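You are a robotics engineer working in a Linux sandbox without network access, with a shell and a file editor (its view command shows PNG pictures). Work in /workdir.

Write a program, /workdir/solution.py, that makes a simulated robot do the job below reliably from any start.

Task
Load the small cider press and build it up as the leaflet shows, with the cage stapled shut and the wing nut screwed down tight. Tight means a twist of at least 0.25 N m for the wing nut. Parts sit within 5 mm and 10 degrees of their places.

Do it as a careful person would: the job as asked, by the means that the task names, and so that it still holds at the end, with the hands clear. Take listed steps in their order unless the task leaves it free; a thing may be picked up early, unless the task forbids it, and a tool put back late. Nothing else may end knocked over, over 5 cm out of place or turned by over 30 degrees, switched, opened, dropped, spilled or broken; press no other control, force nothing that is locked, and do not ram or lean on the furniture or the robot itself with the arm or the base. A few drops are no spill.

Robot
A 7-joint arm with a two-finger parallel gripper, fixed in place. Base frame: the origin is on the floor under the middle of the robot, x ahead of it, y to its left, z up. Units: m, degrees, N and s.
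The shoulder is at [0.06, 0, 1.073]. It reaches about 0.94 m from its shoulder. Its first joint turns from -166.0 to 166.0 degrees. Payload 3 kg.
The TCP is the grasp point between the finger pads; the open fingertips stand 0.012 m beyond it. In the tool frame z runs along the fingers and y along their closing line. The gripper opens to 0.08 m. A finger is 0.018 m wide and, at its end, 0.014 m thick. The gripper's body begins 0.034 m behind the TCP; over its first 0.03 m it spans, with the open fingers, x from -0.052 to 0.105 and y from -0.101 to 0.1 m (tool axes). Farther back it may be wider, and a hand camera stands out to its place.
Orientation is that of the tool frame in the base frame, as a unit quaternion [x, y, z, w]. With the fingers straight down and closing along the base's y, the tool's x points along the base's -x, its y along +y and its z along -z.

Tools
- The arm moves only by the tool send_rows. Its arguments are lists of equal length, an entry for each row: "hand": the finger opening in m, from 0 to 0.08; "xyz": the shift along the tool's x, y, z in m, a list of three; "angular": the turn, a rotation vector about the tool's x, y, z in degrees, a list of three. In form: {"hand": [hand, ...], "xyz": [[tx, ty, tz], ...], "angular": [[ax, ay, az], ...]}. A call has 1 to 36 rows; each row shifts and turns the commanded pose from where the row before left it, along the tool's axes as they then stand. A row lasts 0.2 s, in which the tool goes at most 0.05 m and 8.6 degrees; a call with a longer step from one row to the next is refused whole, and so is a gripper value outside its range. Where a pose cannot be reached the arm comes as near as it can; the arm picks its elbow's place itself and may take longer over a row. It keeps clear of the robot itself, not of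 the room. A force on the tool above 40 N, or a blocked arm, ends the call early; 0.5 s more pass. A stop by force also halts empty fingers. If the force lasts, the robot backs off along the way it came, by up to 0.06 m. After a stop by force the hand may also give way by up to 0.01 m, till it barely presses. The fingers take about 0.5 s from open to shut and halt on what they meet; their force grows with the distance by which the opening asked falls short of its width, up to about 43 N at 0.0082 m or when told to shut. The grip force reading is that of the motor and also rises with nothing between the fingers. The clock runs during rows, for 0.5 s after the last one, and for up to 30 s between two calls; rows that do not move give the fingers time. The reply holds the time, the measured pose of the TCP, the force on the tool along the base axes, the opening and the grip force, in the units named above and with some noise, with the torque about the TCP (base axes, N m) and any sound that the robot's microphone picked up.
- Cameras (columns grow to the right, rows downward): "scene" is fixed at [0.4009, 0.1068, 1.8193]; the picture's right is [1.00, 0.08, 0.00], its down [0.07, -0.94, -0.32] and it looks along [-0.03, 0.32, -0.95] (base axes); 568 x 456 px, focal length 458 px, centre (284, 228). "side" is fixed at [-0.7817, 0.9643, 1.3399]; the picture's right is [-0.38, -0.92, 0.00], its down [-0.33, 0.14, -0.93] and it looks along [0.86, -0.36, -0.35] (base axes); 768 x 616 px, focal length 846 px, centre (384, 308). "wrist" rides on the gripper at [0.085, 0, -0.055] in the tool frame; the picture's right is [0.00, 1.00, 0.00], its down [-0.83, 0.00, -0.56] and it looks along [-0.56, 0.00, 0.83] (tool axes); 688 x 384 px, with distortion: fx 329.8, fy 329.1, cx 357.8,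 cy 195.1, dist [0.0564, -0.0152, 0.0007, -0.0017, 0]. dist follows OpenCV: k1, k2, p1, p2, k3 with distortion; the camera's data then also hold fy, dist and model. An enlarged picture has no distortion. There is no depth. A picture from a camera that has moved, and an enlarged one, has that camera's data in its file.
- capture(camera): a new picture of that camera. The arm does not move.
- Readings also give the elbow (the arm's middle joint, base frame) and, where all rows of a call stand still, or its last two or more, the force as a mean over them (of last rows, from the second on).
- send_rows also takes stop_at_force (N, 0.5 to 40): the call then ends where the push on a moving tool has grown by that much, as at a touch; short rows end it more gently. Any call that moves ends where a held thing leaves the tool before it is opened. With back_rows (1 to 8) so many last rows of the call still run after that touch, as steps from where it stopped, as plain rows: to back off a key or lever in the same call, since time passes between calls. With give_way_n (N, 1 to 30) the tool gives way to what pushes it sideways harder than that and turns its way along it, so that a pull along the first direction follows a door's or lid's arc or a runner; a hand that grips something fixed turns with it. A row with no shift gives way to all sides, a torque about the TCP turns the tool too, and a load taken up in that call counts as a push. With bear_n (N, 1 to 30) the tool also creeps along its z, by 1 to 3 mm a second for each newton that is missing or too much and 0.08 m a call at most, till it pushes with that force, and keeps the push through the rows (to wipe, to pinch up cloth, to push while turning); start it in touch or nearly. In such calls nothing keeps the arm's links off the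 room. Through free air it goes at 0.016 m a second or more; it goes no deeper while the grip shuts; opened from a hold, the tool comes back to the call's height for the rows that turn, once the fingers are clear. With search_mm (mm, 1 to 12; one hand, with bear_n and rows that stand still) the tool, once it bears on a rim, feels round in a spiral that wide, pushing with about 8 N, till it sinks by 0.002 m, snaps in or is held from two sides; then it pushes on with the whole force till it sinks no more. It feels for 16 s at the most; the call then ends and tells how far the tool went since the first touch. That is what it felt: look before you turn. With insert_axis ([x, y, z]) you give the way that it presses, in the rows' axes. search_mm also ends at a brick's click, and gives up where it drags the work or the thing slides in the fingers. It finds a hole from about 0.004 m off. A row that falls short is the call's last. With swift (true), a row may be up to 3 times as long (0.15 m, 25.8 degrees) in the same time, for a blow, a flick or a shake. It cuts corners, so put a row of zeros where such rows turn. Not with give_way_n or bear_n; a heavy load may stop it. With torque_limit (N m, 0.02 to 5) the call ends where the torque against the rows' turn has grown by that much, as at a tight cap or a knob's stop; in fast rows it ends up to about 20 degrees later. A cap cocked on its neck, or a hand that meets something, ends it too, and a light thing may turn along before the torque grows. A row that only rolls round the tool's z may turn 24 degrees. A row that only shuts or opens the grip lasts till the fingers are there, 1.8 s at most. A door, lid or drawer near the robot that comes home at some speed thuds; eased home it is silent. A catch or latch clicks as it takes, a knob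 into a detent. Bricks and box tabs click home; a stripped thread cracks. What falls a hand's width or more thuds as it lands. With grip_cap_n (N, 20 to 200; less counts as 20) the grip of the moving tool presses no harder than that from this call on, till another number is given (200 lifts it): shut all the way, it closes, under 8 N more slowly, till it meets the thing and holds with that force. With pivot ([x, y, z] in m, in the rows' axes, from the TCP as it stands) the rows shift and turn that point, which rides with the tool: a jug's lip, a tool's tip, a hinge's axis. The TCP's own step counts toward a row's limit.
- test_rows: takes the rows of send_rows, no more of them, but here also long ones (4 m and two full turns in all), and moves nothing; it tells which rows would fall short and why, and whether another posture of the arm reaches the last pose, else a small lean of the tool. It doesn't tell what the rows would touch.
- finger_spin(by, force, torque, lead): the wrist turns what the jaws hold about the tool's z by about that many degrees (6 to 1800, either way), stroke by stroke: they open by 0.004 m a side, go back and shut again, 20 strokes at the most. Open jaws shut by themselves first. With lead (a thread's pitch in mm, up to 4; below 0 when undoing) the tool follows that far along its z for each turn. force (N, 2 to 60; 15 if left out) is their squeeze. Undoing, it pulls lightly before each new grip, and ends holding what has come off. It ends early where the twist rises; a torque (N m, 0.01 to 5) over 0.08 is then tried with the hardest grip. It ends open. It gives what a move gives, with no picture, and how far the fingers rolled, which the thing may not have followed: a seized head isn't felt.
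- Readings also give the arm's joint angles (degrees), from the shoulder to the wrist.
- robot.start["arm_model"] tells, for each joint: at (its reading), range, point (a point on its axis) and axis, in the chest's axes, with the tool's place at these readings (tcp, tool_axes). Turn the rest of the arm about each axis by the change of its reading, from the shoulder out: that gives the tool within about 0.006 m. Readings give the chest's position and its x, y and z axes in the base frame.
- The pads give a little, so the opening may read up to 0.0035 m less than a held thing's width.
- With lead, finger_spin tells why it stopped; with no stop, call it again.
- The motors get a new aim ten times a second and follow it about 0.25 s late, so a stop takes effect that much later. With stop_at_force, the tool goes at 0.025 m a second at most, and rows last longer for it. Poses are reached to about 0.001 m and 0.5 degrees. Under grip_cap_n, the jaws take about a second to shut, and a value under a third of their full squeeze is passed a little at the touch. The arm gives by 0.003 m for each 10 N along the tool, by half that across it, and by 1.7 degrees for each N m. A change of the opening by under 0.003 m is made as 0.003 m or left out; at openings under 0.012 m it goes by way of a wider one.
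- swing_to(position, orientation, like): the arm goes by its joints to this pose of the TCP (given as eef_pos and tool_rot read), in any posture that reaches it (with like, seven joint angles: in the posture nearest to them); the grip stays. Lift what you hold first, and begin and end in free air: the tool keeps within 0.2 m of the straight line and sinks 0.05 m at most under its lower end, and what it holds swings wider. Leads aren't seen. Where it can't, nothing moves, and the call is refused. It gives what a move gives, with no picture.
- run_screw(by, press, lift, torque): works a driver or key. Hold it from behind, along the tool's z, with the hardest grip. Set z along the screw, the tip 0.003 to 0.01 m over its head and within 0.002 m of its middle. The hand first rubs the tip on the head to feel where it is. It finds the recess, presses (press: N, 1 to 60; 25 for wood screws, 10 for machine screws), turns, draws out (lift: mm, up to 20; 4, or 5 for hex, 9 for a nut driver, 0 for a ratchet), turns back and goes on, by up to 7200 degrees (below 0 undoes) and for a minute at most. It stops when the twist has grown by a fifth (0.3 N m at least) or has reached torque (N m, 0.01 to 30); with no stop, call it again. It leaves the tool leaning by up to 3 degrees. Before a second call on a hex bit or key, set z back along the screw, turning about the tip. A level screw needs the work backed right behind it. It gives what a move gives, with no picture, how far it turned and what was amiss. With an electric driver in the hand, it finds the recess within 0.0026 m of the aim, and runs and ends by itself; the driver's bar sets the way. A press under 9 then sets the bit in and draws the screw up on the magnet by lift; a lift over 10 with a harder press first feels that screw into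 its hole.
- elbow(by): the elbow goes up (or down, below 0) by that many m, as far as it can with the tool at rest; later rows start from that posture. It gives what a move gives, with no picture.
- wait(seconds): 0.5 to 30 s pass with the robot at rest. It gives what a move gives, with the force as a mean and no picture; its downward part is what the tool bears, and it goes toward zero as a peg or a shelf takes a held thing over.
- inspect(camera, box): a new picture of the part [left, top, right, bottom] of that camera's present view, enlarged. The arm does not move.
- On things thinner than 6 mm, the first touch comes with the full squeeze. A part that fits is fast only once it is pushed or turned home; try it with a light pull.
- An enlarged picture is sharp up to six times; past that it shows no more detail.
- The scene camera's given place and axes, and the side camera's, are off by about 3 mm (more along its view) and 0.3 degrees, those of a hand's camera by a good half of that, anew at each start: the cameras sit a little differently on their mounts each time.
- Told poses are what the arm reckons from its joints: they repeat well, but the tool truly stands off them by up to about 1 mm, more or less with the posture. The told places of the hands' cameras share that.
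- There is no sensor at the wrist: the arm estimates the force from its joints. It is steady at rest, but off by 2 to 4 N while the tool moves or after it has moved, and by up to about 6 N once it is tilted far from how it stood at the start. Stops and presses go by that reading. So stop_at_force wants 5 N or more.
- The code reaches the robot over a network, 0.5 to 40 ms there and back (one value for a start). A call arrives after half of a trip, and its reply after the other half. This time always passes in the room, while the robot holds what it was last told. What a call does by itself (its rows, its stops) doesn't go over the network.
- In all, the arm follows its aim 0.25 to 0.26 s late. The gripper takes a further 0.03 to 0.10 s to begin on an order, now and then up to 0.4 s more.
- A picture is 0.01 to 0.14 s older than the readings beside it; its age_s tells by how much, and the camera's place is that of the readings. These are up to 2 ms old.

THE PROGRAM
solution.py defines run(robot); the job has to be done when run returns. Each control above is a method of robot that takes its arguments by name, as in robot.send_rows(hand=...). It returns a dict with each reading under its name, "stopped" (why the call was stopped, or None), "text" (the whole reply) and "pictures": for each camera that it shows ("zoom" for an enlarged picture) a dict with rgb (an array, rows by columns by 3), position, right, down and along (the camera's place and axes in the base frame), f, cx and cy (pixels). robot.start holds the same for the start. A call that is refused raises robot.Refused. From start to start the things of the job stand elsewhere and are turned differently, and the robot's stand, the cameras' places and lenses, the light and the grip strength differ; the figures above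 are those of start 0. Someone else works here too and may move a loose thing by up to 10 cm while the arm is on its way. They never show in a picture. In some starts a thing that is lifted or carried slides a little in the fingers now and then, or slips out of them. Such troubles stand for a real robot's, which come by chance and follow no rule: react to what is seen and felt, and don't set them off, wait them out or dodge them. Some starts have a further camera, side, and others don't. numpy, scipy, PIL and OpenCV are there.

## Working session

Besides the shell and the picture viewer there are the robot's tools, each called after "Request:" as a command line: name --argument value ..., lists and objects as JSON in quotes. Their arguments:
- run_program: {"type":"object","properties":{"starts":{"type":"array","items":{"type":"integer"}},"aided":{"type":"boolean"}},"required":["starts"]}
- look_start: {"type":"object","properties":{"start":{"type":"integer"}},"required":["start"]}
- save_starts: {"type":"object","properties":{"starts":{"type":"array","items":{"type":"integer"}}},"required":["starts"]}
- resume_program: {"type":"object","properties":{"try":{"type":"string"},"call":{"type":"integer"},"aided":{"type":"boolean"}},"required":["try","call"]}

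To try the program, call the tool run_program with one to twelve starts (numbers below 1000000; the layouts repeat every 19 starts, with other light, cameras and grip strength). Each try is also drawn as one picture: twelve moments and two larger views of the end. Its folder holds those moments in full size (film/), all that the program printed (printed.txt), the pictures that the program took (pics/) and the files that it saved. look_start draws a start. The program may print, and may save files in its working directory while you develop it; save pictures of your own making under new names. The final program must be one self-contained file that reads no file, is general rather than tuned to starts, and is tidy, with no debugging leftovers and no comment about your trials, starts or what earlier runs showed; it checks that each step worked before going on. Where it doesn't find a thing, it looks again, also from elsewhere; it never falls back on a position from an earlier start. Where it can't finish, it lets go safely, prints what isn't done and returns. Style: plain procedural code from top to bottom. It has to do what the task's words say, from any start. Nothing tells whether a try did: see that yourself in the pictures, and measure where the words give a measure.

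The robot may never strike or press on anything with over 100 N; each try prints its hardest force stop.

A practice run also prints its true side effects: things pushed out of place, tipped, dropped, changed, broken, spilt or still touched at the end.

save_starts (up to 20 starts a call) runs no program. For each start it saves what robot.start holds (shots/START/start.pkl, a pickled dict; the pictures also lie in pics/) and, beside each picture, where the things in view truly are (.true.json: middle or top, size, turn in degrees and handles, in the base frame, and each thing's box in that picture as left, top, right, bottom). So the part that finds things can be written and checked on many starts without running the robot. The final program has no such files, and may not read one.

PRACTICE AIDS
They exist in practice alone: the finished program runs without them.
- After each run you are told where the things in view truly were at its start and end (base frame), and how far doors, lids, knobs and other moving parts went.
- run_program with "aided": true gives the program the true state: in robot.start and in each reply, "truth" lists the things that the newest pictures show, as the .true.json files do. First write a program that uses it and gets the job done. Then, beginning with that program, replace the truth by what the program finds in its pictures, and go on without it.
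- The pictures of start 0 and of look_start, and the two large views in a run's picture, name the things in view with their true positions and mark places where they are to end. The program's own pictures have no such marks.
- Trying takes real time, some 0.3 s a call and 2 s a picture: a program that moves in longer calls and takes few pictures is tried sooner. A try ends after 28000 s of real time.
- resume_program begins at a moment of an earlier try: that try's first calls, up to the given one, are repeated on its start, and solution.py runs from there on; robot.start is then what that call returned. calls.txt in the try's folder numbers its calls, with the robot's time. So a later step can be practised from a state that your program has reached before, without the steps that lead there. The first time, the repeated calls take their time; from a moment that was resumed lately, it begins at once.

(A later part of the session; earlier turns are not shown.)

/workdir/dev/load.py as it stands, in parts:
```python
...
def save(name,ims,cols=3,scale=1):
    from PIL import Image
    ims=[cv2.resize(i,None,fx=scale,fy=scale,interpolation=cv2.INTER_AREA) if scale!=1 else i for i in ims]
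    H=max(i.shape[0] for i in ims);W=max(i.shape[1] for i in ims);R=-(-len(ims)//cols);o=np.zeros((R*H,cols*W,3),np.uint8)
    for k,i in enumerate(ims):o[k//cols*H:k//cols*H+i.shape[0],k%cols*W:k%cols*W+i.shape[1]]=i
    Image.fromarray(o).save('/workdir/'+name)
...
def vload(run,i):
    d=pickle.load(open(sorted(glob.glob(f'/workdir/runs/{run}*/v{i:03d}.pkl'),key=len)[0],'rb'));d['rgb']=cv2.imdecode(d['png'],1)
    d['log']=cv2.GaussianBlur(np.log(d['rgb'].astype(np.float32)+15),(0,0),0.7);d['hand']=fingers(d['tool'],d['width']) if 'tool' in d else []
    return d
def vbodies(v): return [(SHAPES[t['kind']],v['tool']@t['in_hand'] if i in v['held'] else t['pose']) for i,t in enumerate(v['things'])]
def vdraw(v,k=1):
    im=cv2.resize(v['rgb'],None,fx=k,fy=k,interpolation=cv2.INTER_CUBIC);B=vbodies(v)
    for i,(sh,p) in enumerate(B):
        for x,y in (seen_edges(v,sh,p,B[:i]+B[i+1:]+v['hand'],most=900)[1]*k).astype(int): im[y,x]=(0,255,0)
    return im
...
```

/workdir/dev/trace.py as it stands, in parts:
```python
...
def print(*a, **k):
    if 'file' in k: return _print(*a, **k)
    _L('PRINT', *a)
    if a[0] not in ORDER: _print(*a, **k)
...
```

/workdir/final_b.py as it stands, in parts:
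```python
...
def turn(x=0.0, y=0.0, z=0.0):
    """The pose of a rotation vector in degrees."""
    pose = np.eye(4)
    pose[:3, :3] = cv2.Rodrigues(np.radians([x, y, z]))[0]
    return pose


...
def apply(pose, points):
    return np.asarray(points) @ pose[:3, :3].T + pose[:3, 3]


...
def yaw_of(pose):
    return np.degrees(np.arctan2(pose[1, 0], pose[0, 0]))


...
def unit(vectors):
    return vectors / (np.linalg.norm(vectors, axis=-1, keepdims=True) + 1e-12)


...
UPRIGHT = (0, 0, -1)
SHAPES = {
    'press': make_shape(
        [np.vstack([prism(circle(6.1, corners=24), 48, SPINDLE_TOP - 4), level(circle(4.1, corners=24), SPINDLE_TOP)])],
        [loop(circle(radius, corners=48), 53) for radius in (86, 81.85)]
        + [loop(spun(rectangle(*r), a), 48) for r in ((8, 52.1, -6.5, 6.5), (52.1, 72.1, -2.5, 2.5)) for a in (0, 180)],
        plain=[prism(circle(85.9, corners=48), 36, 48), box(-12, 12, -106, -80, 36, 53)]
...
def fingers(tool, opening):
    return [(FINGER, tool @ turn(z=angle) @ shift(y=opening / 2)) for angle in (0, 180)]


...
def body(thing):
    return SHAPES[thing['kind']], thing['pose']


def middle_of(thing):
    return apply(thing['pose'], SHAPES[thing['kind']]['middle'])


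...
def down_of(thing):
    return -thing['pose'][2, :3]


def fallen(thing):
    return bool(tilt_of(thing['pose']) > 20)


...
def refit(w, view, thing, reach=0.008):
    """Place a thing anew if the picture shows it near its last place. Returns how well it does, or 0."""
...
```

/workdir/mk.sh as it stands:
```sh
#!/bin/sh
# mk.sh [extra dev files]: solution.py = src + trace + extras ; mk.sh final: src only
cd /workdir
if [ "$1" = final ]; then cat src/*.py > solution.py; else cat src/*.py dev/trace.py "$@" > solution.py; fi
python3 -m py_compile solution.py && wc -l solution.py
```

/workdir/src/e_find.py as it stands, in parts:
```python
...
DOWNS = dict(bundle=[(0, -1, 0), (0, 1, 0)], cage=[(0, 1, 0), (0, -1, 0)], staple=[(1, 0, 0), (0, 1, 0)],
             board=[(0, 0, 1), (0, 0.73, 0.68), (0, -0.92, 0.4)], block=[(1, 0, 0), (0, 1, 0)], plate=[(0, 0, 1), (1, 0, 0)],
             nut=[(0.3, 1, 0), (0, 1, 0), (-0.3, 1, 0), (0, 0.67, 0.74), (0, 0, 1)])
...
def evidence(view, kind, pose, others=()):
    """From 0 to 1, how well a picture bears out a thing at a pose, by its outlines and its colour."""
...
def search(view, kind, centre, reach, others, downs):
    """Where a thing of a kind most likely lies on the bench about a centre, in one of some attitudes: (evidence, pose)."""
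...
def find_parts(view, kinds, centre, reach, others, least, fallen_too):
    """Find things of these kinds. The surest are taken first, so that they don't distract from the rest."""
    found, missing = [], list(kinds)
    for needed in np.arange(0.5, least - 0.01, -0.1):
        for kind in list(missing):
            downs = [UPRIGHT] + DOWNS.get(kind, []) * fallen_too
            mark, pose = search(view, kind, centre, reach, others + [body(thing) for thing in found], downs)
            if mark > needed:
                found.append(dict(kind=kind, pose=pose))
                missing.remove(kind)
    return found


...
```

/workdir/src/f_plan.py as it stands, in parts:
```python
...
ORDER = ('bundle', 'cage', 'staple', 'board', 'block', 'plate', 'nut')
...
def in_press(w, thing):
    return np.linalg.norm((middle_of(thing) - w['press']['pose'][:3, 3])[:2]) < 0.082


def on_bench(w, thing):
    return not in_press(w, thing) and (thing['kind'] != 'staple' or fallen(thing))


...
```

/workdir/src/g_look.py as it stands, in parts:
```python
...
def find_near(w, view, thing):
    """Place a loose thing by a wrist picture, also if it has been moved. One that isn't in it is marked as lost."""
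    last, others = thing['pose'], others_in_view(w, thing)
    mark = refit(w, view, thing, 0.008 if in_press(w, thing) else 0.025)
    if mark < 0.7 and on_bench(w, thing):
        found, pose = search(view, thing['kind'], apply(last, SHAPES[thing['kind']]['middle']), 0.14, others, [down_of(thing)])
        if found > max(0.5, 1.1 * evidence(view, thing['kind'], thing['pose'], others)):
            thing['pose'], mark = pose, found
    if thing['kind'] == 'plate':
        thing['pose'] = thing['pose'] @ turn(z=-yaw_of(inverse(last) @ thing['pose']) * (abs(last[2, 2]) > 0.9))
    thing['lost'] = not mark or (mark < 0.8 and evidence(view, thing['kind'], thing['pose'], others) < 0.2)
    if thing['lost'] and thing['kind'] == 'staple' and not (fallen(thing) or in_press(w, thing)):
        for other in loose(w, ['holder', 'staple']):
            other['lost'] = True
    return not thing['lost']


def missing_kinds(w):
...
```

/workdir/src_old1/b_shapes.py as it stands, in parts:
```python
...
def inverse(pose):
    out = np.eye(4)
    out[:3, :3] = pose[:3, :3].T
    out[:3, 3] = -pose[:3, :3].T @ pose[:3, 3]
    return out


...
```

View /workdir/a.png

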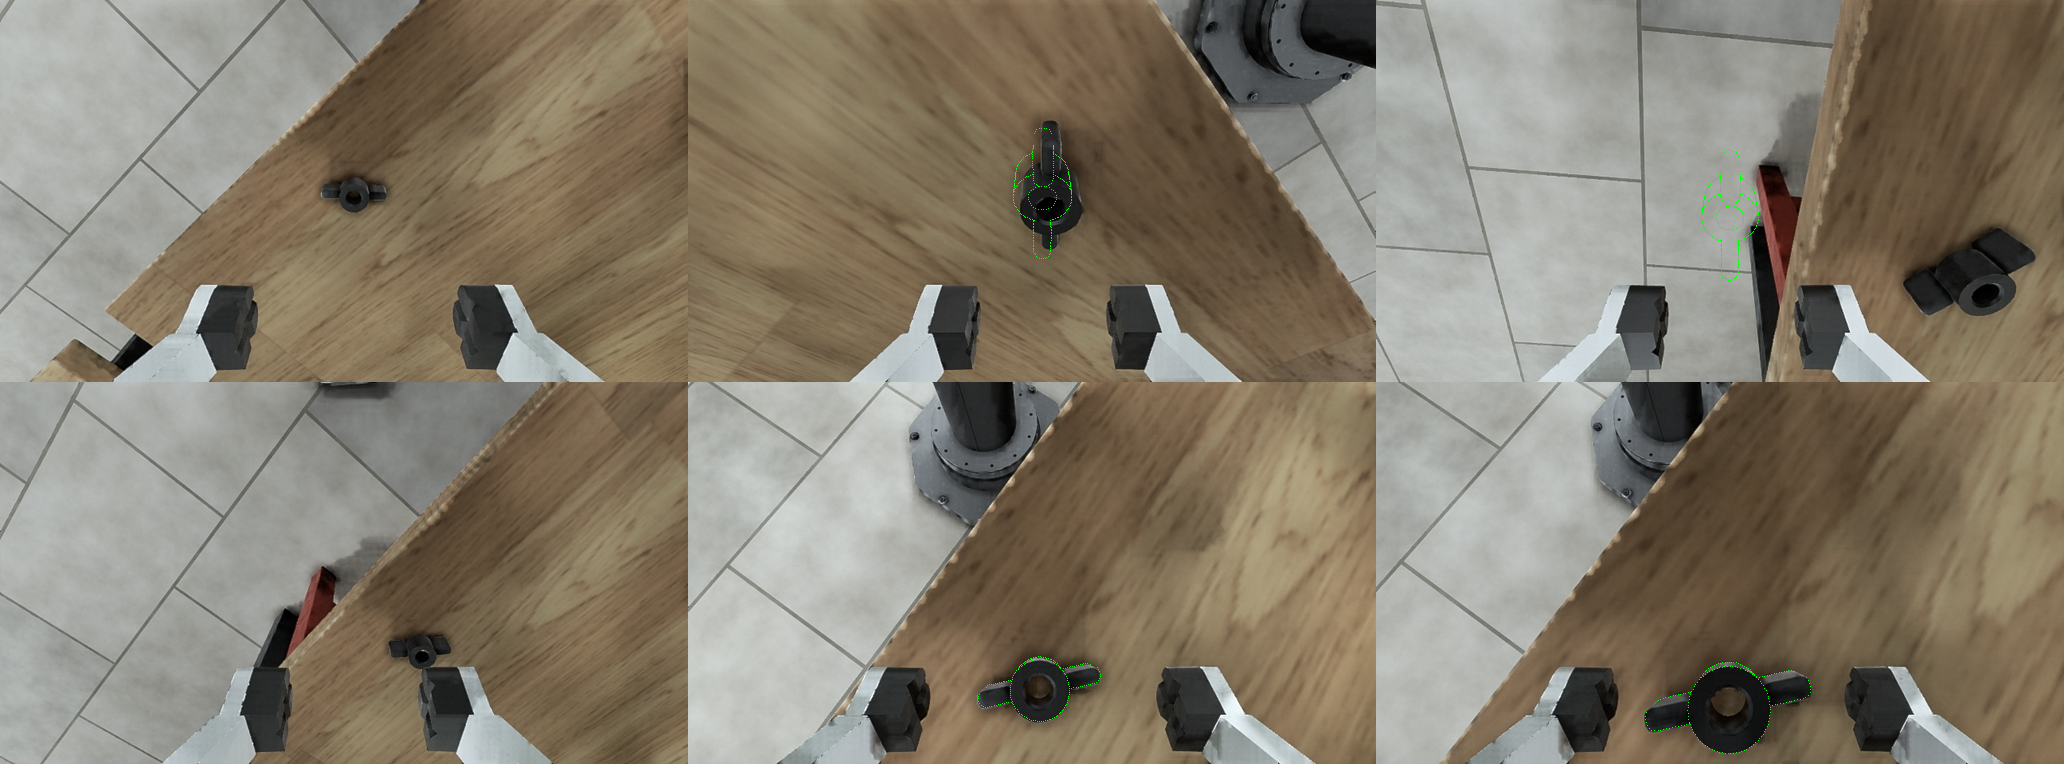

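```bash
cd /workdir && cat > /tmp/s.py <<'E'
exec(open('/workdir/dev/load.py').read())
v=vload('068_start4',83); B=vbodies(v); o=[b for b,t in zip(B,v['things']) if t['kind']!='nut']
for dx in (0,.001,.002,.003):
  for dy in (0,.002):
    print(dx,dy,[round(float(search(v,'nut',np.array([.594+dx,.024+dy,.75]),.2,o,[down])[0]),2) for down in [UPRIGHT]+DOWNS['nut']])
v=vload('068_start4',84); B=vbodies(v); o=[b for b,t in zip(B,v['things']) if t['kind']!='nut']
print([round(float(search(v,'nut',np.array([.599,.026,.75]),.03,o,[down])[0]),2) for down in [UPRIGHT]+DOWNS['nut']])
E
export OMP_NUM_THREADS=1 OPENBLAS_NUM_THREADS=1; python3 /tmp/s.py
cat > dev/t54.py <<'E'
# close views of parts found after a fall: does another attitude beat the believed one?
exec(open('/workdir/dev/load.py').read())
from multiprocessing import Pool
import re
def one(a):
    f,k,mark=a
    v=pickle.load(open(f,'rb'))
    if 'tool' not in v: return []
    v['rgb']=cv2.imdecode(v['png'],1);v['log']=cv2.GaussianBlur(np.log(v['rgb'].astype(np.float32)+15),(0,0),0.7);v['hand']=fingers(v['tool'],v['width'])
    B=vbodies(v);c=[i for i,t in enumerate(v['things']) if t['kind']==k and not t.get('placed')]
    if not c: return []
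    i=min(c,key=lambda i:np.linalg.norm(middle_of(v['things'][i])-v['tool'][:3,3]));t=v['things'][i];m=middle_of(t)
    if m[2]>.8 or np.linalg.norm(m-v['tool'][:3,3])>.13 or (k=='staple' and not fallen(t)): return []
    o=B[:i]+B[i+1:];mark=refit(dict(things=v['things'],held=None,tool=v['tool'],width=v['width'],opening=v['width']),v,t,.025)
    e0=evidence(v,k,t['pose'],o); al=[(search(v,k,m,.03,o,[d])[0],d) for d in [UPRIGHT]+DOWNS[k] if unit(np.array(d,float))@down_of(t)<.9]
    e1,d=max(al,key=lambda a:a[0]);return [(f[14:],k,down_of(t).round(1).tolist(),round(mark,2),round(float(e0),2),round(float(e1),2),d)]
def others_in_view(w,thing): return [body(t) for t in w['things'] if t is not thing]
if __name__=='__main__':
    J=[]
    for r in ('034','035','037','039','040','044','047','048','049','050','051','052','056','066','068'):
        for d in sorted(glob.glob(f'/workdir/runs/{r}_*')):
            try: L=open(d+'/log.txt').read()
            except Exception: continue
            lost=set();seen=set()
            for line in L.splitlines():
                m=re.search(r"== look round \[(.*?)\]",line)
                if m: lost|=set(re.findall(r"'(\w+)'",m[1]))
                m=re.search(r"refit v(\d+) (\w+) ([\d.]+)",line)
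                if m and m[2] in lost and m[2] not in('block','holder') and float(m[3])<.7 and m[1] not in seen: seen.add(m[1]);J.append((d+'/v%03d.pkl'%int(m[1]),m[2],float(m[3])))
    print(len(J)); R=[r for x in Pool(2).map(one,J,2) for r in x]
    print(len(R),{k:sum(r[1]==k for r in R) for k in ORDER})
    for r in R:
        if r[5]>max(.45,r[4]): print(r)
E
time timeout 550 python3 dev/t54.py
```

```text
0 0 [0.74, 0.53, 0.52, 0.52, 0.73, 0.86]
0 0.002 [0.74, 0.53, 0.52, 0.51, 0.73, 0.86]
0.001 0 [0.74, 0.53, 0.52, 0.52, 0.73, 0.86]
0.001 0.002 [0.74, 0.53, 0.53, 0.52, 0.72, 0.86]
0.002 0 [0.74, 0.53, 0.52, 0.52, 0.73, 0.73]
0.002 0.002 [0.74, 0.53, 0.52, 0.52, 0.73, 0.86]
0.003 0 [0.74, 0.53, 0.51, 0.51, 0.73, 0.86]
0.003 0.002 [0.74, 0.52, 0.5, 0.5, 0.73, 0.86]
[0.53, 0.38, 0.35, 0.44, 0.44, 0.81]
108
38 {'bundle': 9, 'cage': 10, 'staple': 0, 'board': 15, 'block': 0, 'plate': 0, 'nut': 4}
('037_start32/v036.pkl', 'bundle', [0.0, 1.0, -0.0], 0, 0.01, 0.54, (0, 0, -1))
('039_start32/v040.pkl', 'board', [0.0, -0.0, 1.0], 0, 0.2, 0.46, (0, 0.73, 0.68))
('050_start58/v044.pkl', 'cage', [0.0, 1.0, 0.0], 0.56, 0.35, 0.55, (0, 0, -1))
('068_start4/v084.pkl', 'nut', [0.0, 0.0, -1.0], 0.52, 0.52, 0.81, (0, 0, 1))
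real	1m3.191s
user	1m57.459s
sys	0m5.553s
```

```bash
cd /workdir && python3 - <<'E'
import sys
sys.path.insert(0,'dev'); from ed import sub
sub('e_find.py',"found.append(dict(kind=kind, pose=pose))","found.append(dict(kind=kind, pose=pose, fell=fallen_too))")
sub('g_look.py','''    """Place a loose thing by a wrist picture, also if it has been moved. One that isn't in it is marked as lost."""
    last, others = thing['pose'], others_in_view(w, thing)
    mark = refit(w, view, thing, 0.008 if in_press(w, thing) else 0.025)
    if mark < 0.7 and on_bench(w, thing):
        found, pose = search(view, thing['kind'], apply(last, SHAPES[thing['kind']]['middle']), 0.14, others, [down_of(thing)])
        if found > max(0.5, 1.1 * evidence(view, thing['kind'], thing['pose'], others)):
            thing['pose'], mark = pose, found
    if thing['kind'] == 'plate':
        thing['pose'] = thing['pose'] @ turn(z=-yaw_of(inverse(last) @ thing['pose']) * (abs(last[2, 2]) > 0.9))
    thing['lost'] = not mark or (mark < 0.8 and evidence(view, thing['kind'], thing['pose'], others) < 0.2)
    if thing['lost'] and thing['kind'] == 'staple' and not (fallen(thing) or in_press(w, thing)):
''','''    """Place a loose thing by a wrist picture, also if it has been moved. One that isn't in it is marked as lost.

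    One that fell may lie otherwise than it seemed to from afar. How a block lies is left for the fingers to tell.
    """
    kind, last, others = thing['kind'], thing['pose'], others_in_view(w, thing)
    mark = refit(w, view, thing, 0.008 if in_press(w, thing) else 0.025)
    if mark < 0.7 and on_bench(w, thing):
        downs = [UPRIGHT, *DOWNS[kind]] if thing.get('fell') and kind != 'block' else [down_of(thing)]
        found, pose = search(view, kind, apply(last, SHAPES[kind]['middle']), 0.14, others, downs)
        if found > max(0.5, 1.1 * evidence(view, kind, thing['pose'], others)):
            thing['pose'], mark = pose, found
    if kind == 'plate':
        thing['pose'] = thing['pose'] @ turn(z=-yaw_of(inverse(last) @ thing['pose']) * (abs(last[2, 2]) > 0.9))
    thing['lost'] = not mark or (mark < 0.8 and evidence(view, kind, thing['pose'], others) < 0.2)
    if thing['lost'] and kind == 'staple' and not (fallen(thing) or in_press(w, thing)):
''')
E
grep -n "find_near" src/*.py; grep -n "find_near" dev/trace.py | cut -c1-200
cat > /tmp/s.py <<'E'
exec(open('/workdir/dev/load.py').read())
v=vload('068_start4',84); w=dict(things=v['things'],held=None,tool=v['tool'],width=v['width'],opening=v['width'],press=v['things'][0])
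t=[t for t in v['things'] if t['kind']=='nut'][0]; t['fell']=True
def others_in_view(w,thing): return [body(t) for t in w['things'] if t is not thing]
import time;t0=time.time();print(find_near(w,v,t),down_of(t).round(2),middle_of(t).round(3),time.time()-t0)
E
export OMP_NUM_THREADS=1 OPENBLAS_NUM_THREADS=1; python3 /tmp/s.py; cat > dev/p_all.py <<'E'

SLIP_P = 0.45
E
./mk.sh dev/p_all.py dev/x_slip.py
```

```text
src/g_look.py:103:def find_near(w, view, thing):
src/h_handle.py:36:        if not find_near(w, wrist_view(w), thing):
src/h_handle.py:184:            find_near(w, wrist_view(w), thing)
True [-0.    0.01  1.  ] [0.595 0.026 0.755] 1.2804133892059326
2248 solution.py
```

Request:
run_program --starts '[1,6,11,17]' --aided false

```text
start 1: the program ran to its end; ended at 196 s after 132 calls; force stops 0; side effects: none; picture: runs/069_start1/film.png
truly, at the start (base frame, m): pulp bundle middle [0.225, 0.404, 0.771], turned -103.0 degrees; cage half middle [0.422, 0.578, 0.786], turned -115.0 degrees; cage staple middle [0.242, 0.671, 0.767], turned -34.0 degrees; half-moon board middle [0.19, 0.557, 0.758], turned 147.0 degrees; press block middle [0.024, 0.582, 0.75], turned -25.0 degrees; pulp bundle middle [0.622, 0.013, 0.771], turned 94.0 degrees; cage half middle [0.638, 0.357, 0.786], turned 105.0 degrees; cage staple middle [0.274, 0.717, 0.767], turned -34.0 degrees; half-moon board middle [0.383, 0.268, 0.758], turned 79.0 degrees; press block middle [0.818, 0.196, 0.75], turned 74.0 degrees; pressure plate middle [0.438, 0.121, 0.75], turned 20.0 degrees; wing nut middle [0.546, 0.167, 0.755], turned 75.0 degrees
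truly, at the end (base frame, m): pulp bundle middle [0.225, 0.404, 0.771], turned -103.0 degrees; cage half middle [0.422, 0.578, 0.786], turned -115.0 degrees; cage staple middle [0.242, 0.671, 0.767], turned -34.0 degrees; half-moon board middle [0.19, 0.557, 0.758], turned 147.0 degrees; press block middle [0.024, 0.582, 0.75], turned -25.0 degrees; pulp bundle middle [0.368, 0.387, 0.824], turned 140.0 degrees; cage half middle [0.638, 0.357, 0.786], turned 105.0 degrees; cage staple middle [0.274, 0.717, 0.767], turned -34.0 degrees; half-moon board middle [0.383, 0.268, 0.758], turned 79.0 degrees; press block middle [0.818, 0.196, 0.75], turned 74.0 degrees; pressure plate middle [0.438, 0.121, 0.75], turned 20.0 degrees; wing nut middle [0.546, 0.167, 0.755], turned 75.0 degrees; staple block middle [0.258, 0.694, 0.753], turned -34.0 degrees
Not done: not found: bundle. Still to be fitted: bundle, cage, staple, board, block, plate, nut.

start 6: the program ran to its end; ended at 310 s after 165 calls; force stops 1, the hardest at 40 N; side effects: none; picture: runs/069_start6/film.png
truly, at the start (base frame, m): pulp bundle middle [0.218, 0.456, 0.771], turned 129.0 degrees; cage half middle [0.345, 0.686, 0.786], turned 149.0 degrees; cage staple middle [-0.001, 0.723, 0.767], turned -49.0 degrees; half-moon board middle [0.217, 0.636, 0.758], turned 117.0 degrees; press block middle [0.358, 0.808, 0.75], turned 32.0 degrees; pulp bundle middle [0.43, 0.258, 0.771], turned -36.0 degrees; cage half middle [0.6, 0.467, 0.786], turned 132.0 degrees; cage staple middle [0.041, 0.76, 0.767], turned -49.0 degrees; half-moon board middle [0.481, 0.384, 0.758], turned 15.0 degrees; press block middle [0.675, 0.131, 0.75], turned -145.0 degrees; pressure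 plate middle [0.539, 0.193, 0.75], turned -136.0 degrees; wing nut middle [0.67, 0.37, 0.755], turned -142.0 degrees
truly, at the end (base frame, m): pulp bundle middle [0.367, 0.508, 0.815], turned 134.0 degrees; cage half middle [0.345, 0.686, 0.786], turned 149.0 degrees; cage staple middle [-0.001, 0.723, 0.767], turned -49.0 degrees; half-moon board middle [0.217, 0.636, 0.758], turned 117.0 degrees; press block middle [0.358, 0.808, 0.75], turned 32.0 degrees; pulp bundle middle [0.507, 0.491, 0.763], turned 62.0 degrees; cage half middle [0.6, 0.467, 0.786], turned 132.0 degrees; cage staple middle [0.041, 0.76, 0.767], turned -49.0 degrees; half-moon board middle [0.491, 0.376, 0.758], turned 22.0 degrees; press block middle [0.675, 0.131, 0.75], turned -145.0 degrees; pressure plate middle [0.539, 0.193, 0.75], turned -136.0 degrees; wing nut middle [0.67, 0.37, 0.755], turned -142.0 degrees; leaflet middle [0.695, 0.725, 0.873], turned -49.0 degrees
Not done: no bundle can be reached. Still to be fitted: bundle, cage, staple, board, block, plate, nut.

start 11: the program ran to its end; ended at 1690 s after 891 calls; force stops 0; side effects: none; picture: runs/069_start11/film.png
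truly, at the start (base frame, m): pulp bundle middle [0.228, 0.522, 0.771], turned 34.0 degrees; cage half middle [0.36, 0.704, 0.786], turned 137.0 degrees; cage staple middle [0.191, 0.753, 0.767], turned -23.0 degrees; half-moon board middle [0.314, 0.385, 0.758], turned 1.0 degrees; press block middle [0.155, 0.607, 0.75], turned -121.0 degrees; pulp bundle middle [0.626, 0.075, 0.771], turned 147.0 degrees; cage half middle [0.66, 0.435, 0.786], turned 47.0 degrees; cage staple middle [0.213, 0.804, 0.767], turned -23.0 degrees; half-moon board middle [0.536, 0.579, 0.758], turned -77.0 degrees; press block middle [0.511, 0.371, 0.75], turned -172.0 degrees; pressure plate middle [0.772, 0.13, 0.75], turned -50.0 degrees; wing nut middle [0.484, 0.246, 0.755], turned -39.0 degrees
truly, at the end (base frame, m): pulp bundle middle [0.468, 0.527, 0.819], turned -27.0 degrees; cage half middle [0.36, 0.704, 0.786], turned 137.0 degrees; cage staple middle [0.191, 0.753, 0.767], turned -23.0 degrees; half-moon board middle [0.314, 0.385, 0.758], turned 1.0 degrees; press block middle [0.155, 0.607, 0.75], turned -121.0 degrees; pulp bundle middle [0.403, 0.473, 0.815], turned 135.0 degrees; cage half middle [0.66, 0.435, 0.786], turned 47.0 degrees; cage staple middle [0.213, 0.804, 0.767], turned -23.0 degrees; half-moon board middle [0.536, 0.579, 0.758], turned -77.0 degrees; press block middle [0.511, 0.371, 0.75], turned -172.0 degrees; pressure plate middle [0.772, 0.13, 0.75], turned -50.0 degrees; wing nut middle [0.484, 0.246, 0.755], turned -39.0 degrees; leaflet middle [0.695, 0.719, 0.873], turned -45.0 degrees; staple block middle [0.202, 0.778, 0.753], turned -23.0 degrees
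Not done: no bundle can be reached. Still to be fitted: bundle, cage, staple, board, block, plate, nut.

start 17: the program ran to its end; ended at 843 s after 532 calls; force stops 0; side effects: none; picture: runs/069_start17/film.png
truly, at the start (base frame, m): pulp bundle middle [0.339, 0.514, 0.771], turned -75.0 degrees; cage half middle [0.508, 0.628, 0.786], turned 79.0 degrees; cage staple middle [0.286, 0.661, 0.767], turned -28.0 degrees; half-moon board middle [0.157, 0.747, 0.758], turned 71.0 degrees; press block middle [0.212, 0.609, 0.75], turned 37.0 degrees; pulp bundle middle [0.691, 0.255, 0.771], turned -50.0 degrees; cage half middle [0.897, 0.277, 0.786], turned 36.0 degrees; cage staple middle [0.312, 0.711, 0.767], turned -28.0 degrees; half-moon board middle [0.415, 0.353, 0.758], turned 144.0 degrees; press block middle [0.544, 0.326, 0.75], turned 30.0 degrees; pressure plate middle [0.61, 0.177, 0.75], turned -103.0 degrees; wing nut middle [0.687, 0.431, 0.755], turned 9.0 degrees
truly, at the end (base frame, m): pulp bundle middle [0.51, 0.439, 0.815], turned -45.0 degrees; cage half middle [0.555, 0.484, 0.83], turned -45.0 degrees; cage staple middle [0.541, 0.324, 0.765], turned 27.0 degrees; half-moon board middle [0.157, 0.747, 0.758], turned 71.0 degrees; press block middle [0.212, 0.609, 0.75], turned 37.0 degrees; pulp bundle middle [0.553, 0.482, 0.815], turned -45.0 degrees; cage half middle [0.505, 0.434, 0.83], turned 135.0 degrees; cage staple middle [0.584, 0.405, 0.871], turned 135.0 degrees; half-moon board middle [0.386, 0.33, 0.758], turned 105.0 degrees; press block middle [0.552, 0.327, 0.75], turned 27.0 degrees; pressure plate middle [0.61, 0.177, 0.75], turned -103.0 degrees; wing nut middle [0.687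, 0.431, 0.755], turned 9.0 degrees; staple block middle [0.299, 0.686, 0.753], turned -28.0 degrees
Not done: not found: staple. Still to be fitted: staple, board, block, plate, nut.
```

```bash
cd /workdir && for s in 1 6 11 17; do echo "--- $s"; grep "LAB drop" runs/069_start$s/log.txt | uniq | cut -c1-120; done; for s in 1 6; do echo "--- $s"; awk '/LAB drop/{f=1} f' runs/069_start$s/log.txt | cut -c1-150 | uniq | grep -v "   \. \|found v[0-9]* \[\]" | head -48; done
```

```text
--- 1
[38 81s] LAB drop bundle row 19 of 32 from press 66 height 137
--- 6
[46 95s] LAB drop bundle row 11 of 20 from press 38 height 141
[64 129s] LAB drop bundle row 6 of 20 from press 160 height 95
--- 11
[63 117s] LAB drop bundle row 24 of 28 from press 62 height 73
--- 17
[59 115s] LAB drop bundle row 18 of 38 from press 145 height 77
[120 245s] LAB drop cage row 20 of 24 from press 91 height 72
[159 380s] LAB drop cage row 2 of 39 from press 163 height 16
[221 542s] LAB drop staple row 4 of 11 from press 238 height 85
[240 574s] LAB drop staple row 20 of 25 from press 123 height 143
[262 602s] LAB drop staple row 4 of 22 from press 127 height 106
--- 1
[38 81s] LAB drop bundle row 19 of 32 from press 66 height 137
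[39 82s]   ! send_rows {} ['heard: thud']
[40 83s] travel failed [ 40.    6.1  15.6 132.8 -25.   47.3 -62. ] [ 22.8  19.3 -62.2] [-0.1  0.4  0.2]
[40 83s] lower False calls 3
[41 84s] == look round ['bundle'] t 65.2
[44 88s] refit v8 bundle 0.47 [  1.3 -12.2  -0. ] [-0.   0.   2.9]
[44 88s] refit v8 bundle 0 [-0.  0. -0.] [-0.  0.  0.]
[46 95s] refit v9 bundle 0.5 [6.1 8.1 0. ] [-0.  -0.   5.4]
[46 95s] refit v9 bundle 0 [-0.  0. -0.] [-0.  0.  0.]
[48 105s] refit v10 bundle 0.46 [-1.7 -1.9 -0. ] [ 0.   0.  -0.1]
[48 105s] refit v10 bundle 0 [-0.  0. -0.] [-0.  0.  0.]
[71 131s] refit v12 bundle 0 [ 0.  0. -0.] [-0.  0. -0.]
[71 131s] refit v12 bundle 0 [-0.  0. -0.] [-0.  0.  0.]
[73 136s] refit v13 bundle 0 [ 0.  0. -0.] [-0.  0. -0.]
[73 136s] refit v13 bundle 0 [-0.  0. -0.] [-0.  0.  0.]
[75 139s] refit v14 bundle 0 [ 0.  0. -0.] [-0.  0. -0.]
[75 139s] refit v14 bundle 0 [-0.  0. -0.] [-0.  0.  0.]
[77 141s] refit v15 bundle 0 [ 0.  0. -0.] [-0.  0. -0.]
[77 141s] refit v15 bundle 0 [-0.  0. -0.] [-0.  0.  0.]
[79 143s] refit v16 plate 0.84 [-0.2 -0.8  0. ] [ 0.  -0.   0.9]
[79 143s] refit v16 bundle 0 [ 0.  0. -0.] [-0.  0. -0.]
[79 143s] refit v16 bundle 0 [-0.  0. -0.] [-0.  0.  0.]
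[81 146s] refit v17 bundle 0 [ 0.  0. -0.] [-0.  0. -0.]
[81 146s] refit v17 bundle 0 [-0.  0. -0.] [-0.  0.  0.]
[85 152s] refit v18 board 0.92 [ 0.3 -0.8  0. ] [-0.   0.  -0.5]
[85 152s] refit v18 bundle 0 [ 0.  0. -0.] [-0.  0. -0.]
[85 152s] refit v18 bundle 0 [-0.  0. -0.] [-0.  0.  0.]
[87 154s] refit v19 block 0.75 [-1.  -0.7 -0. ] [0.  0.  3.5]
[87 154s] refit v19 bundle 0 [ 0.  0. -0.] [-0.  0. -0.]
[87 154s] refit v19 bundle 0 [-0.  0. -0.] [-0.  0.  0.]
[89 157s] refit v20 bundle 0 [ 0.  0. -0.] [-0.  0. -0.]
[89 157s] refit v20 bundle 0 [-0.  0. -0.] [-0.  0.  0.]
[114 192s] refit v22 bundle 0.48 [-7.4  6.9 -0. ] [ 0.   0.  -3.7]
[114 192s] refit v22 bundle 0 [-0.  0. -0.] [-0.  0.  0.]
[116 201s] refit v23 bundle 0 [ 0.  0. -0.] [-0.  0. -0.]
[116 201s] refit v23 bundle 0 [-0.  0. -0.] [-0.  0.  0.]
[118 204s] refit v24 bundle 0 [ 0.  0. -0.] [-0.  0. -0.]
[118 204s] refit v24 bundle 0 [-0.  0. -0.] [-0.  0.  0.]
[120 206s] refit v25 bundle 0 [ 0.  0. -0.] [-0.  0. -0.]
[120 206s] refit v25 bundle 0 [-0.  0. -0.] [-0.  0.  0.]
[122 208s] refit v26 plate 0.85 [-0.4  0.1  0. ] [-0.   0.  -7.6]
[122 209s] refit v26 bundle 0 [ 0.  0. -0.] [-0.  0. -0.]
[122 209s] refit v26 bundle 0 [-0.  0. -0.] [-0.  0.  0.]
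[124 212s] refit v27 bundle 0 [ 0.  0. -0.] [-0.  0. -0.]
[124 212s] refit v27 bundle 0 [-0.  0. -0.] [-0.  0.  0.]
[126 215s] refit v28 board 0.84 [-0.1  0.6 -0. ] [ 0.  -0.   0.1]
[126 215s] refit v28 bundle 0 [ 0.  0. -0.] [-0.  0. -0.]
[126 215s] refit v28 bundle 0 [-0.  0. -0.] [-0.  0.  0.]
--- 6
[46 95s] LAB drop bundle row 11 of 20 from press 38 height 141
[47 96s]   ! send_rows {} ['heard: thud']
[48 98s] travel failed [ 54.5  21.   11.1 111.5 -24.3  56.2 -55.6] [ 18.2  -0.5 -59.7] [-0.   0.2 -0.2]
[48 98s] lower False calls 3
[49 98s] == look round ['bundle'] t 77.4
[52 102s] refit v9 bundle 0 [0. 0. 0.] [-0.  0.  0.]
[52 102s] refit v9 bundle 0.95 [0.1 7.9 0. ] [-0.   0.   0.8]
[52 102s] PRINT bundle False [0.1 7.9 0. ] 0.8
[52 102s] found v9 [('bundle', [0.362, 0.504, 0.815], 136, np.False_)]
[52 108s] == pick bundle [0.431, 0.26, 0.771] at [19. 30. 56.] lean -17 skew (0, 0) cost 1.8 aside [0. 0. 0.] t 81.3
[55 115s] refit v10 bundle 0.76 [-0.4 -1.5 -0. ] [-0.   0.  -0.3]
[57 118s] refit v11 bundle 0.76 [-0.7  0.  -0. ] [ 0.   0.  -0.3]
[63 125s] hold v12 True [-0.3  0.3 -0.3] [ 0.1 -0.3  0.5] 0.86 w 0.0455
[64 129s] LAB drop bundle row 6 of 20 from press 160 height 95
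[66 132s] travel failed [  37.5   17.7    2.7  121.8   21.8   46.4 -118.1] [121.5  88.1 -68.9] [-1.9 -0.4 -6.7]
[66 132s] lower False calls 3
[67 133s] == look round ['bundle'] t 107.1
[70 137s] refit v13 board 0.82 [  8.7 -10.1   0. ] [-0.   0.   6.9]
[70 138s] found v13 [('bundle', [0.431, 0.399, 0.763], -136, None)]
[70 144s] == pick bundle [0.362, 0.504, 0.815] at [-19.  30.  56.] lean 17 skew (0, 0) cost 2.8 aside [0. 0. 0.] t 111.4
[73 152s] refit v14 bundle 0.88 [ 0.6 -2.1  0. ] [ 0.  -0.   0.1]
[75 155s] refit v15 bundle 0.86 [ 0.1  0.2 -0. ] [ 0. -0. -0.]
[81 163s] hold v16 True [-0.2  0.5 -0.3] [-0.9  0.8 -0.6] 0.9 w 0.0455
[83 165s] hold v17 True [0.  0.2 0. ] [-0.2  0.1 -0.3] 0.91 w 0.0455
[83 165s] press v17 ['[0.2 0.1 0. ] [0. 0. 0.]']
[86 172s]   ! send_rows {'stop_at_force': 8} ['stopped in row 5: the force on the tool changed by as much as was asked']
[90 175s] press v18 ['[-0.1 -0.3  0. ] [0. 0. 0.]']
[90 175s] refit v18 bundle 0.89 [-0.8 -0.2  0. ] [ 0.  -0.  -0.8]
[90 176s] PRINT bundle True [-0.8  0.6  0. ] -0.8
[90 180s] == pick bundle [0.431, 0.399, 0.763] at [33. 19. 31.] lean -9 skew (0, 0) cost 10.1 aside [0. 0. 0.] t 142.7
[94 191s] refit v19 bundle 0.77 [-1.7  0.   0.7] [0. 0. 0.]
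[96 194s] refit v20 bundle 0.7 [-31.6   0.   -0.3] [ 0. -0.  0.]
[98 201s] == slide bundle [0.455, 0.422, 0.763] t 162.5
[98 202s] slide (array([33., 33.,  0.]), False, 'tilt', 0)
[103 215s]   ! send_rows {'stop_at_force': 10} ['stopped in row 13: the force on the tool passed its limit at 40 N (the readings are from after the st
[106 219s] == look round ['bundle'] t 184.8
[110 222s] refit v21 board 0.82 [ 0.9 -0.5  0. ] [-0.  0. -0.]
[110 223s] found v21 [('bundle', [0.449, 0.416, 0.763], 45, None)]
[110 229s] == slide bundle [0.449, 0.416, 0.763] t 188.5
[110 229s] slide (array([33., 33.,  0.]), False, 'tilt', 17)
[120 249s] == look round ['bundle'] t 212.8
[126 254s] refit v22 board 0.88 [ 0.6 -0.4  0. ] [-0.  -0.  -0.2]
[126 256s] found v22 [('bundle', [0.465, 0.438, 0.763], -126, None)]
[126 262s] == slide bundle [0.465, 0.438, 0.763] t 219.2
[126 263s] slide (array([33., 33.,  0.]), False, 'tilt', 17)
[136 283s] == look round ['bundle'] t 243.0
[140 286s] refit v23 board 0.89 [-0.3  0.6  0. ] [-0.  -0.   0.1]
[140 288s] found v23 [('bundle', [0.483, 0.463, 0.763], -118, None)]
```

```bash
cd /workdir && python3 - <<'E'
from PIL import Image
ims=[Image.open(f'runs/069_start{s}/film.png').convert('RGB').crop((0,600,640,1000)) for s in (1,6,11,17)]
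M=Image.new('RGB',(1280,800))
for k,i in enumerate(ims): M.paste(i,(640*(k%2),400*(k//2)))
M.save('a.png')
E
```

```text
(no output)
```

View /workdir/a.png

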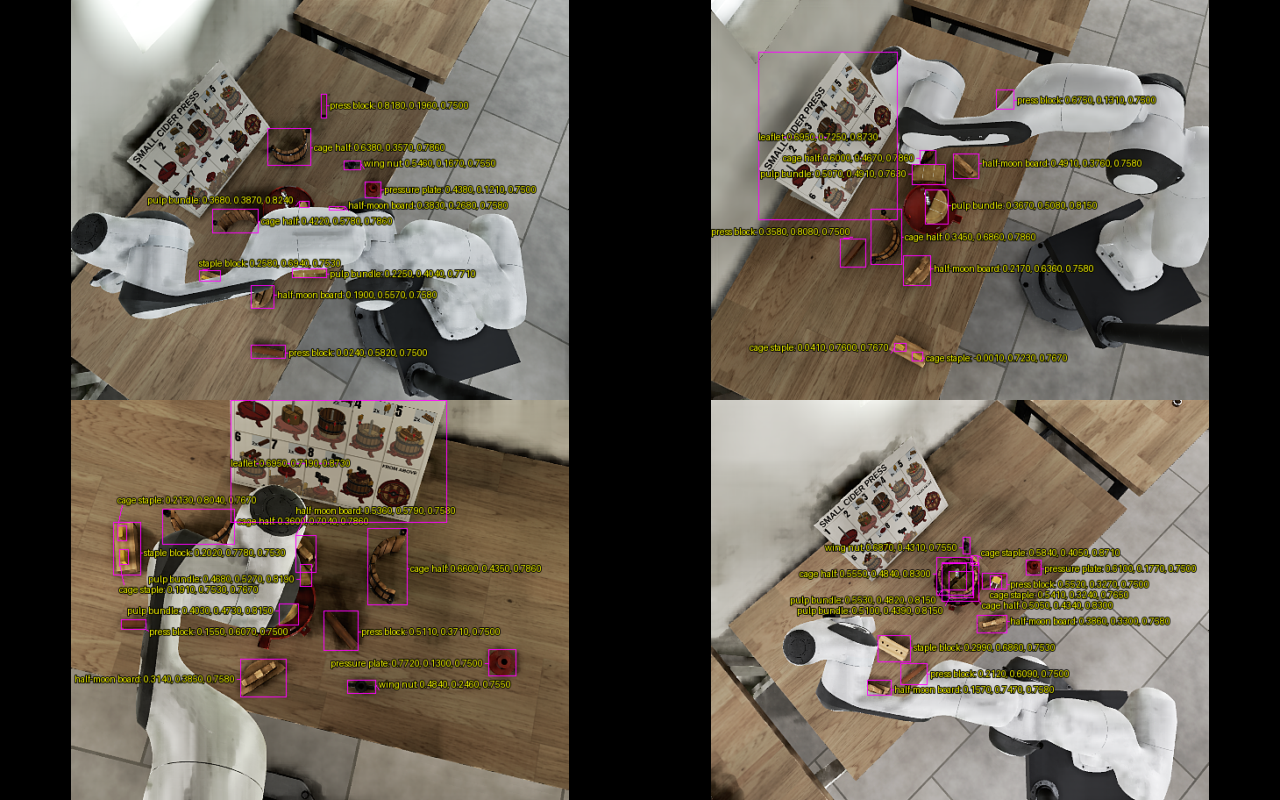

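```bash
cd /workdir; awk '/\[90 180s\]/{f=1} f' runs/069_start6/log.txt | cut -c1-150 | uniq | head -22; echo; awk '/LAB drop/{f=1} f' runs/069_start11/log.txt | cut -c1-130 | uniq | grep -v "   \. \|found v[0-9]* \[\]\|bundle 0 \[" | head -40; cat > /tmp/s.py <<'E'
exec(open('/workdir/dev/load.py').read())
ims=[vdraw(vload('069_start6',i)) for i in (19,20,21)]+[vdraw(vload('069_start1',i)) for i in (8,9,10)]+[vdraw(vload('069_start11',i)) for i in (13,14,15)]
save('a.png',ims,3,.9)
E
export OMP_NUM_THREADS=1 OPENBLAS_NUM_THREADS=1; python3 /tmp/s.py
```

```text
[90 180s] == pick bundle [0.431, 0.399, 0.763] at [33. 19. 31.] lean -9 skew (0, 0) cost 10.1 aside [0. 0. 0.] t 142.7
[92 190s]   . 40 rows err [-0.8 -0.1  0. ] 0.5 z 105.0 F [-0.1  2.4  1.2] M [-0.32  0.09  0.16] w 0.0496 q [  36   20   12  128   -5   42 -173]
[93 191s]   . 1 rows err [-0.8 -0.1  0. ] 0.5 z 105.0 F [0.03 2.34 1.18] M [-0.31  0.14  0.19] w 0.0747 q [  36   20   12  128   -5   42 -173]
[94 191s] refit v19 bundle 0.77 [-1.7  0.   0.7] [0. 0. 0.]
[95 193s]   . 10 rows err [-0.2 -0.6  0.2] 0.4 z 63.2 F [-0.7  0.5  1.2] M [-0.12  0.04  0.09] w 0.0747 q [  38   26    9  127   -6   37 -172]
[96 194s] refit v20 bundle 0.7 [-31.6   0.   -0.3] [ 0. -0.  0.]
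[97 195s]   . 5 rows err [-1.2  0.1  0.1] 0.4 z 88.1 F [ 0.9  1.4 -1.3] M [-0.17  0.19 -0.13] w 0.0747 q [  37   22   10  128   -5   40 -173]
[98 196s]   . 1 rows err [-0.9 -0.6 -0.4] 0.5 z 104.6 F [-1.9  2.2  0. ] M [-0.25 -0.02  0.03] w 0.0747 q [  36   20   10  128   -5   42 -173]
[98 201s] == slide bundle [0.455, 0.422, 0.763] t 162.5
[98 202s] slide (array([33., 33.,  0.]), False, 'tilt', 0)
[99 209s]   . 19 rows err [-1.1 -0.6 -0.1] 0.3 z 104.9 F [ 0.2 -1.  -1.5] M [0.08 0.1  0.04] w 0.0747 q [ 62  15 -14 138   8  27 -33]
[101 211s]   . elbow [ 62  15 -14 138   8  27 -33] [ 46  15   1 138  -1  27 -27] [-0.   0.2  0. ] [ 0.3 -0.   0.1]
[102 212s]   . 1 rows err [-0.   0.   0.1] 0.3 z 105.1 F [-0.84 -0.56  0.49] M [ 0.1  -0.06  0.03] w 0.0 q [ 46  15   1 138  -1  27 -27]
[103 215s]   ! send_rows {'stop_at_force': 10} ['stopped in row 13: the force on the tool passed its limit at 40 N (the readings are from after the st
[103 215s]   . 15 rows err [-0.2  0.  24.3] 0.4 z 39.3 F [-1.4  0.4 -0.2] M [-0.14 -0.08  0.09] w 0.0 q [ 46  25   1 136  -2  18 -26]
[104 217s]   . 5 rows err [-0.2  0.3  0.4] 0.1 z 64.7 F [0.6 1.5 0. ] M [-0.22  0.17 -0.06] w 0.0 q [ 46  21   1 138  -2  22 -26]
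[105 218s]   . 4 rows err [ 0.2 -0.4 -0.4] 0.1 z 128.9 F [ 0.  -0.1 -2.2] M [-0.07  0.06 -0.11] w 0.0 q [ 45  11   2 138  -1  30 -26]
[106 219s]   . 1 rows err [ 0.2 -0.4 -0.4] 0.1 z 128.9 F [-0.12 -0.04 -2.01] M [-0.08  0.06 -0.09] w 0.03 q [ 45  11   2 138  -1  30 -26]
[106 219s] == look round ['bundle'] t 184.8
[107 220s]   . 5 rows err [-0.1 -0.7  0. ] 0.1 z 154.3 F [-0.3  0.4 -0.3] M [-0.08 -0.01 -0.07] w 0.03 q [ 45   8   3 138  -1  34 -27]
[108 220s]   . 1 rows err [ 0.1 -0.3 -0.9] 0.0 z 159.1 F [-0.1  0.1 -0.9] M [-0.04  0.02 -0.05] w 0.03 q [ 45   7   3 138  -1  34 -27]
[109 221s]   . 4 rows err [ 0.2 -0.5 -0.6] 0.1 z 230.7 F [-1.   0.6 -0.5] M [-0.18  0.06 -0.06] w 0.03 q [ 46  14   1 113   0  68   0]

[63 117s] LAB drop bundle row 24 of 28 from press 62 height 73
[65 121s] travel failed [ 57.8  35.6 -12.6  99.3  31.8  50.   67.4] [-15.   14.8  -5.4] [ 0.9 -0.  -2.8]
[65 121s] lower False calls 3
[66 122s] == look round ['bundle'] t 105.5
[70 127s] refit v13 board 0.67 [ 0.3  0.2 -0. ] [-0.  -0.  -0.8]
[70 130s] refit v13 bundle 0.52 [-9.9 -1.9 -0. ] [-0.   0.   0.1]
[72 134s] refit v14 board 0.92 [ 0.   0.5 -0. ] [-0.  -0.   0.5]
[76 143s] refit v15 board 0.82 [ 0.1 -0.4 -0. ] [-0.  0.  0.]
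[97 181s] refit v18 board 0.8 [-0.7 -0.3 -0. ] [ 0.   0.  -0.2]
[99 184s] refit v19 board 0.82 [-0.7 -0.  -0. ] [-0.  -0.  -0.5]
[109 203s] refit v24 block 0.83 [ 1.2 -0.6 -0. ] [-0.  -0.   0.3]
[132 254s] refit v28 board 0.89 [ 0.1  0.2 -0. ] [0.  0.  0.1]
[134 257s] refit v29 board 0.85 [-0. -0. -0.] [0.  0.  0.2]
[134 268s] found v29 [('bundle', [0.555, 0.455, 0.763], -22, None)]
[134 270s] == pick bundle [0.555, 0.455, 0.763] at [ 0. 42. 31.] lean 9 skew (0, 0) cost 10.4 aside [9.2  3.91 0.  ] t 228.4
[138 284s] == look round ['bundle'] t 246.7
[142 288s] refit v31 block 0.94 [-0.6  0.2 -0. ] [ 0.   0.  -0.3]
[146 301s] refit v32 block 0.85 [-0.4 -1.  -0. ] [ 0.   0.  -0.2]
[150 310s] refit v33 block 0.86 [ 0.4  1.2 -0. ] [ 0.  0. -0.]
[170 346s] refit v36 board 0.81 [ 0.   0.3 -0. ] [ 0.   0.  -0.1]
[172 349s] refit v37 board 0.82 [-0.2  0.2 -0. ] [ 0.  -0.   0.1]
[182 368s] refit v42 block 0.8 [-0.1 -0.5 -0. ] [-0.  -0.  -0.2]
[203 417s] found v45 [('bundle', [0.537, 0.489, 0.763], 31, None)]
[203 419s] == slide bundle [0.537, 0.489, 0.763] t 363.9
[203 422s] slide None
[203 422s] == look round ['bundle'] t 363.9
[206 431s] refit v46 board 0.78 [ 0.9  0.2 -0. ] [ 0.  -0.   0.2]
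[210 441s] refit v47 board 0.86 [-0.5 -0.  -0. ] [-0.  -0.  -0.3]
[214 453s] refit v48 board 0.91 [ 0.3  0.2 -0. ] [ 0.  -0.   0.1]
[234 492s] refit v51 board 0.83 [-0.3 -0.  -0. ] [ 0.   0.  -0.1]
[236 495s] refit v52 board 0.81 [-0.6 -0.6 -0. ] [ 0.  -0.  -0.3]
[246 512s] refit v57 block 0.81 [-0.2  0.3 -0. ] [-0.  -0.   0.2]
[267 569s] found v60 [('bundle', [0.579, 0.492, 0.763], -36, None)]
[267 569s] == pick bundle [0.579, 0.492, 0.763] at [-33.  33.  31.] lean 17 skew (0, 0) cost 10.4 aside [0. 0. 0.] t 488.0
[271 582s] == look round ['bundle'] t 504.6
[275 587s] refit v62 board 0.87 [ 0.1  0.4 -0. ] [ 0.  -0.   0.4]
[275 590s] refit v62 bundle 0.48 [4.9 0.7 0. ] [-0.   0.   4.8]
[279 597s] refit v63 board 0.81 [ 0.4  0.1 -0. ] [-0.  -0.  -0.3]
[279 599s] refit v63 bundle 0.48 [-6.4 12.1 -0. ] [ 0.  -0.  -9.9]
[279 599s] PRINT bundle False [-6.4 12.1 -0. ] -9.9
```

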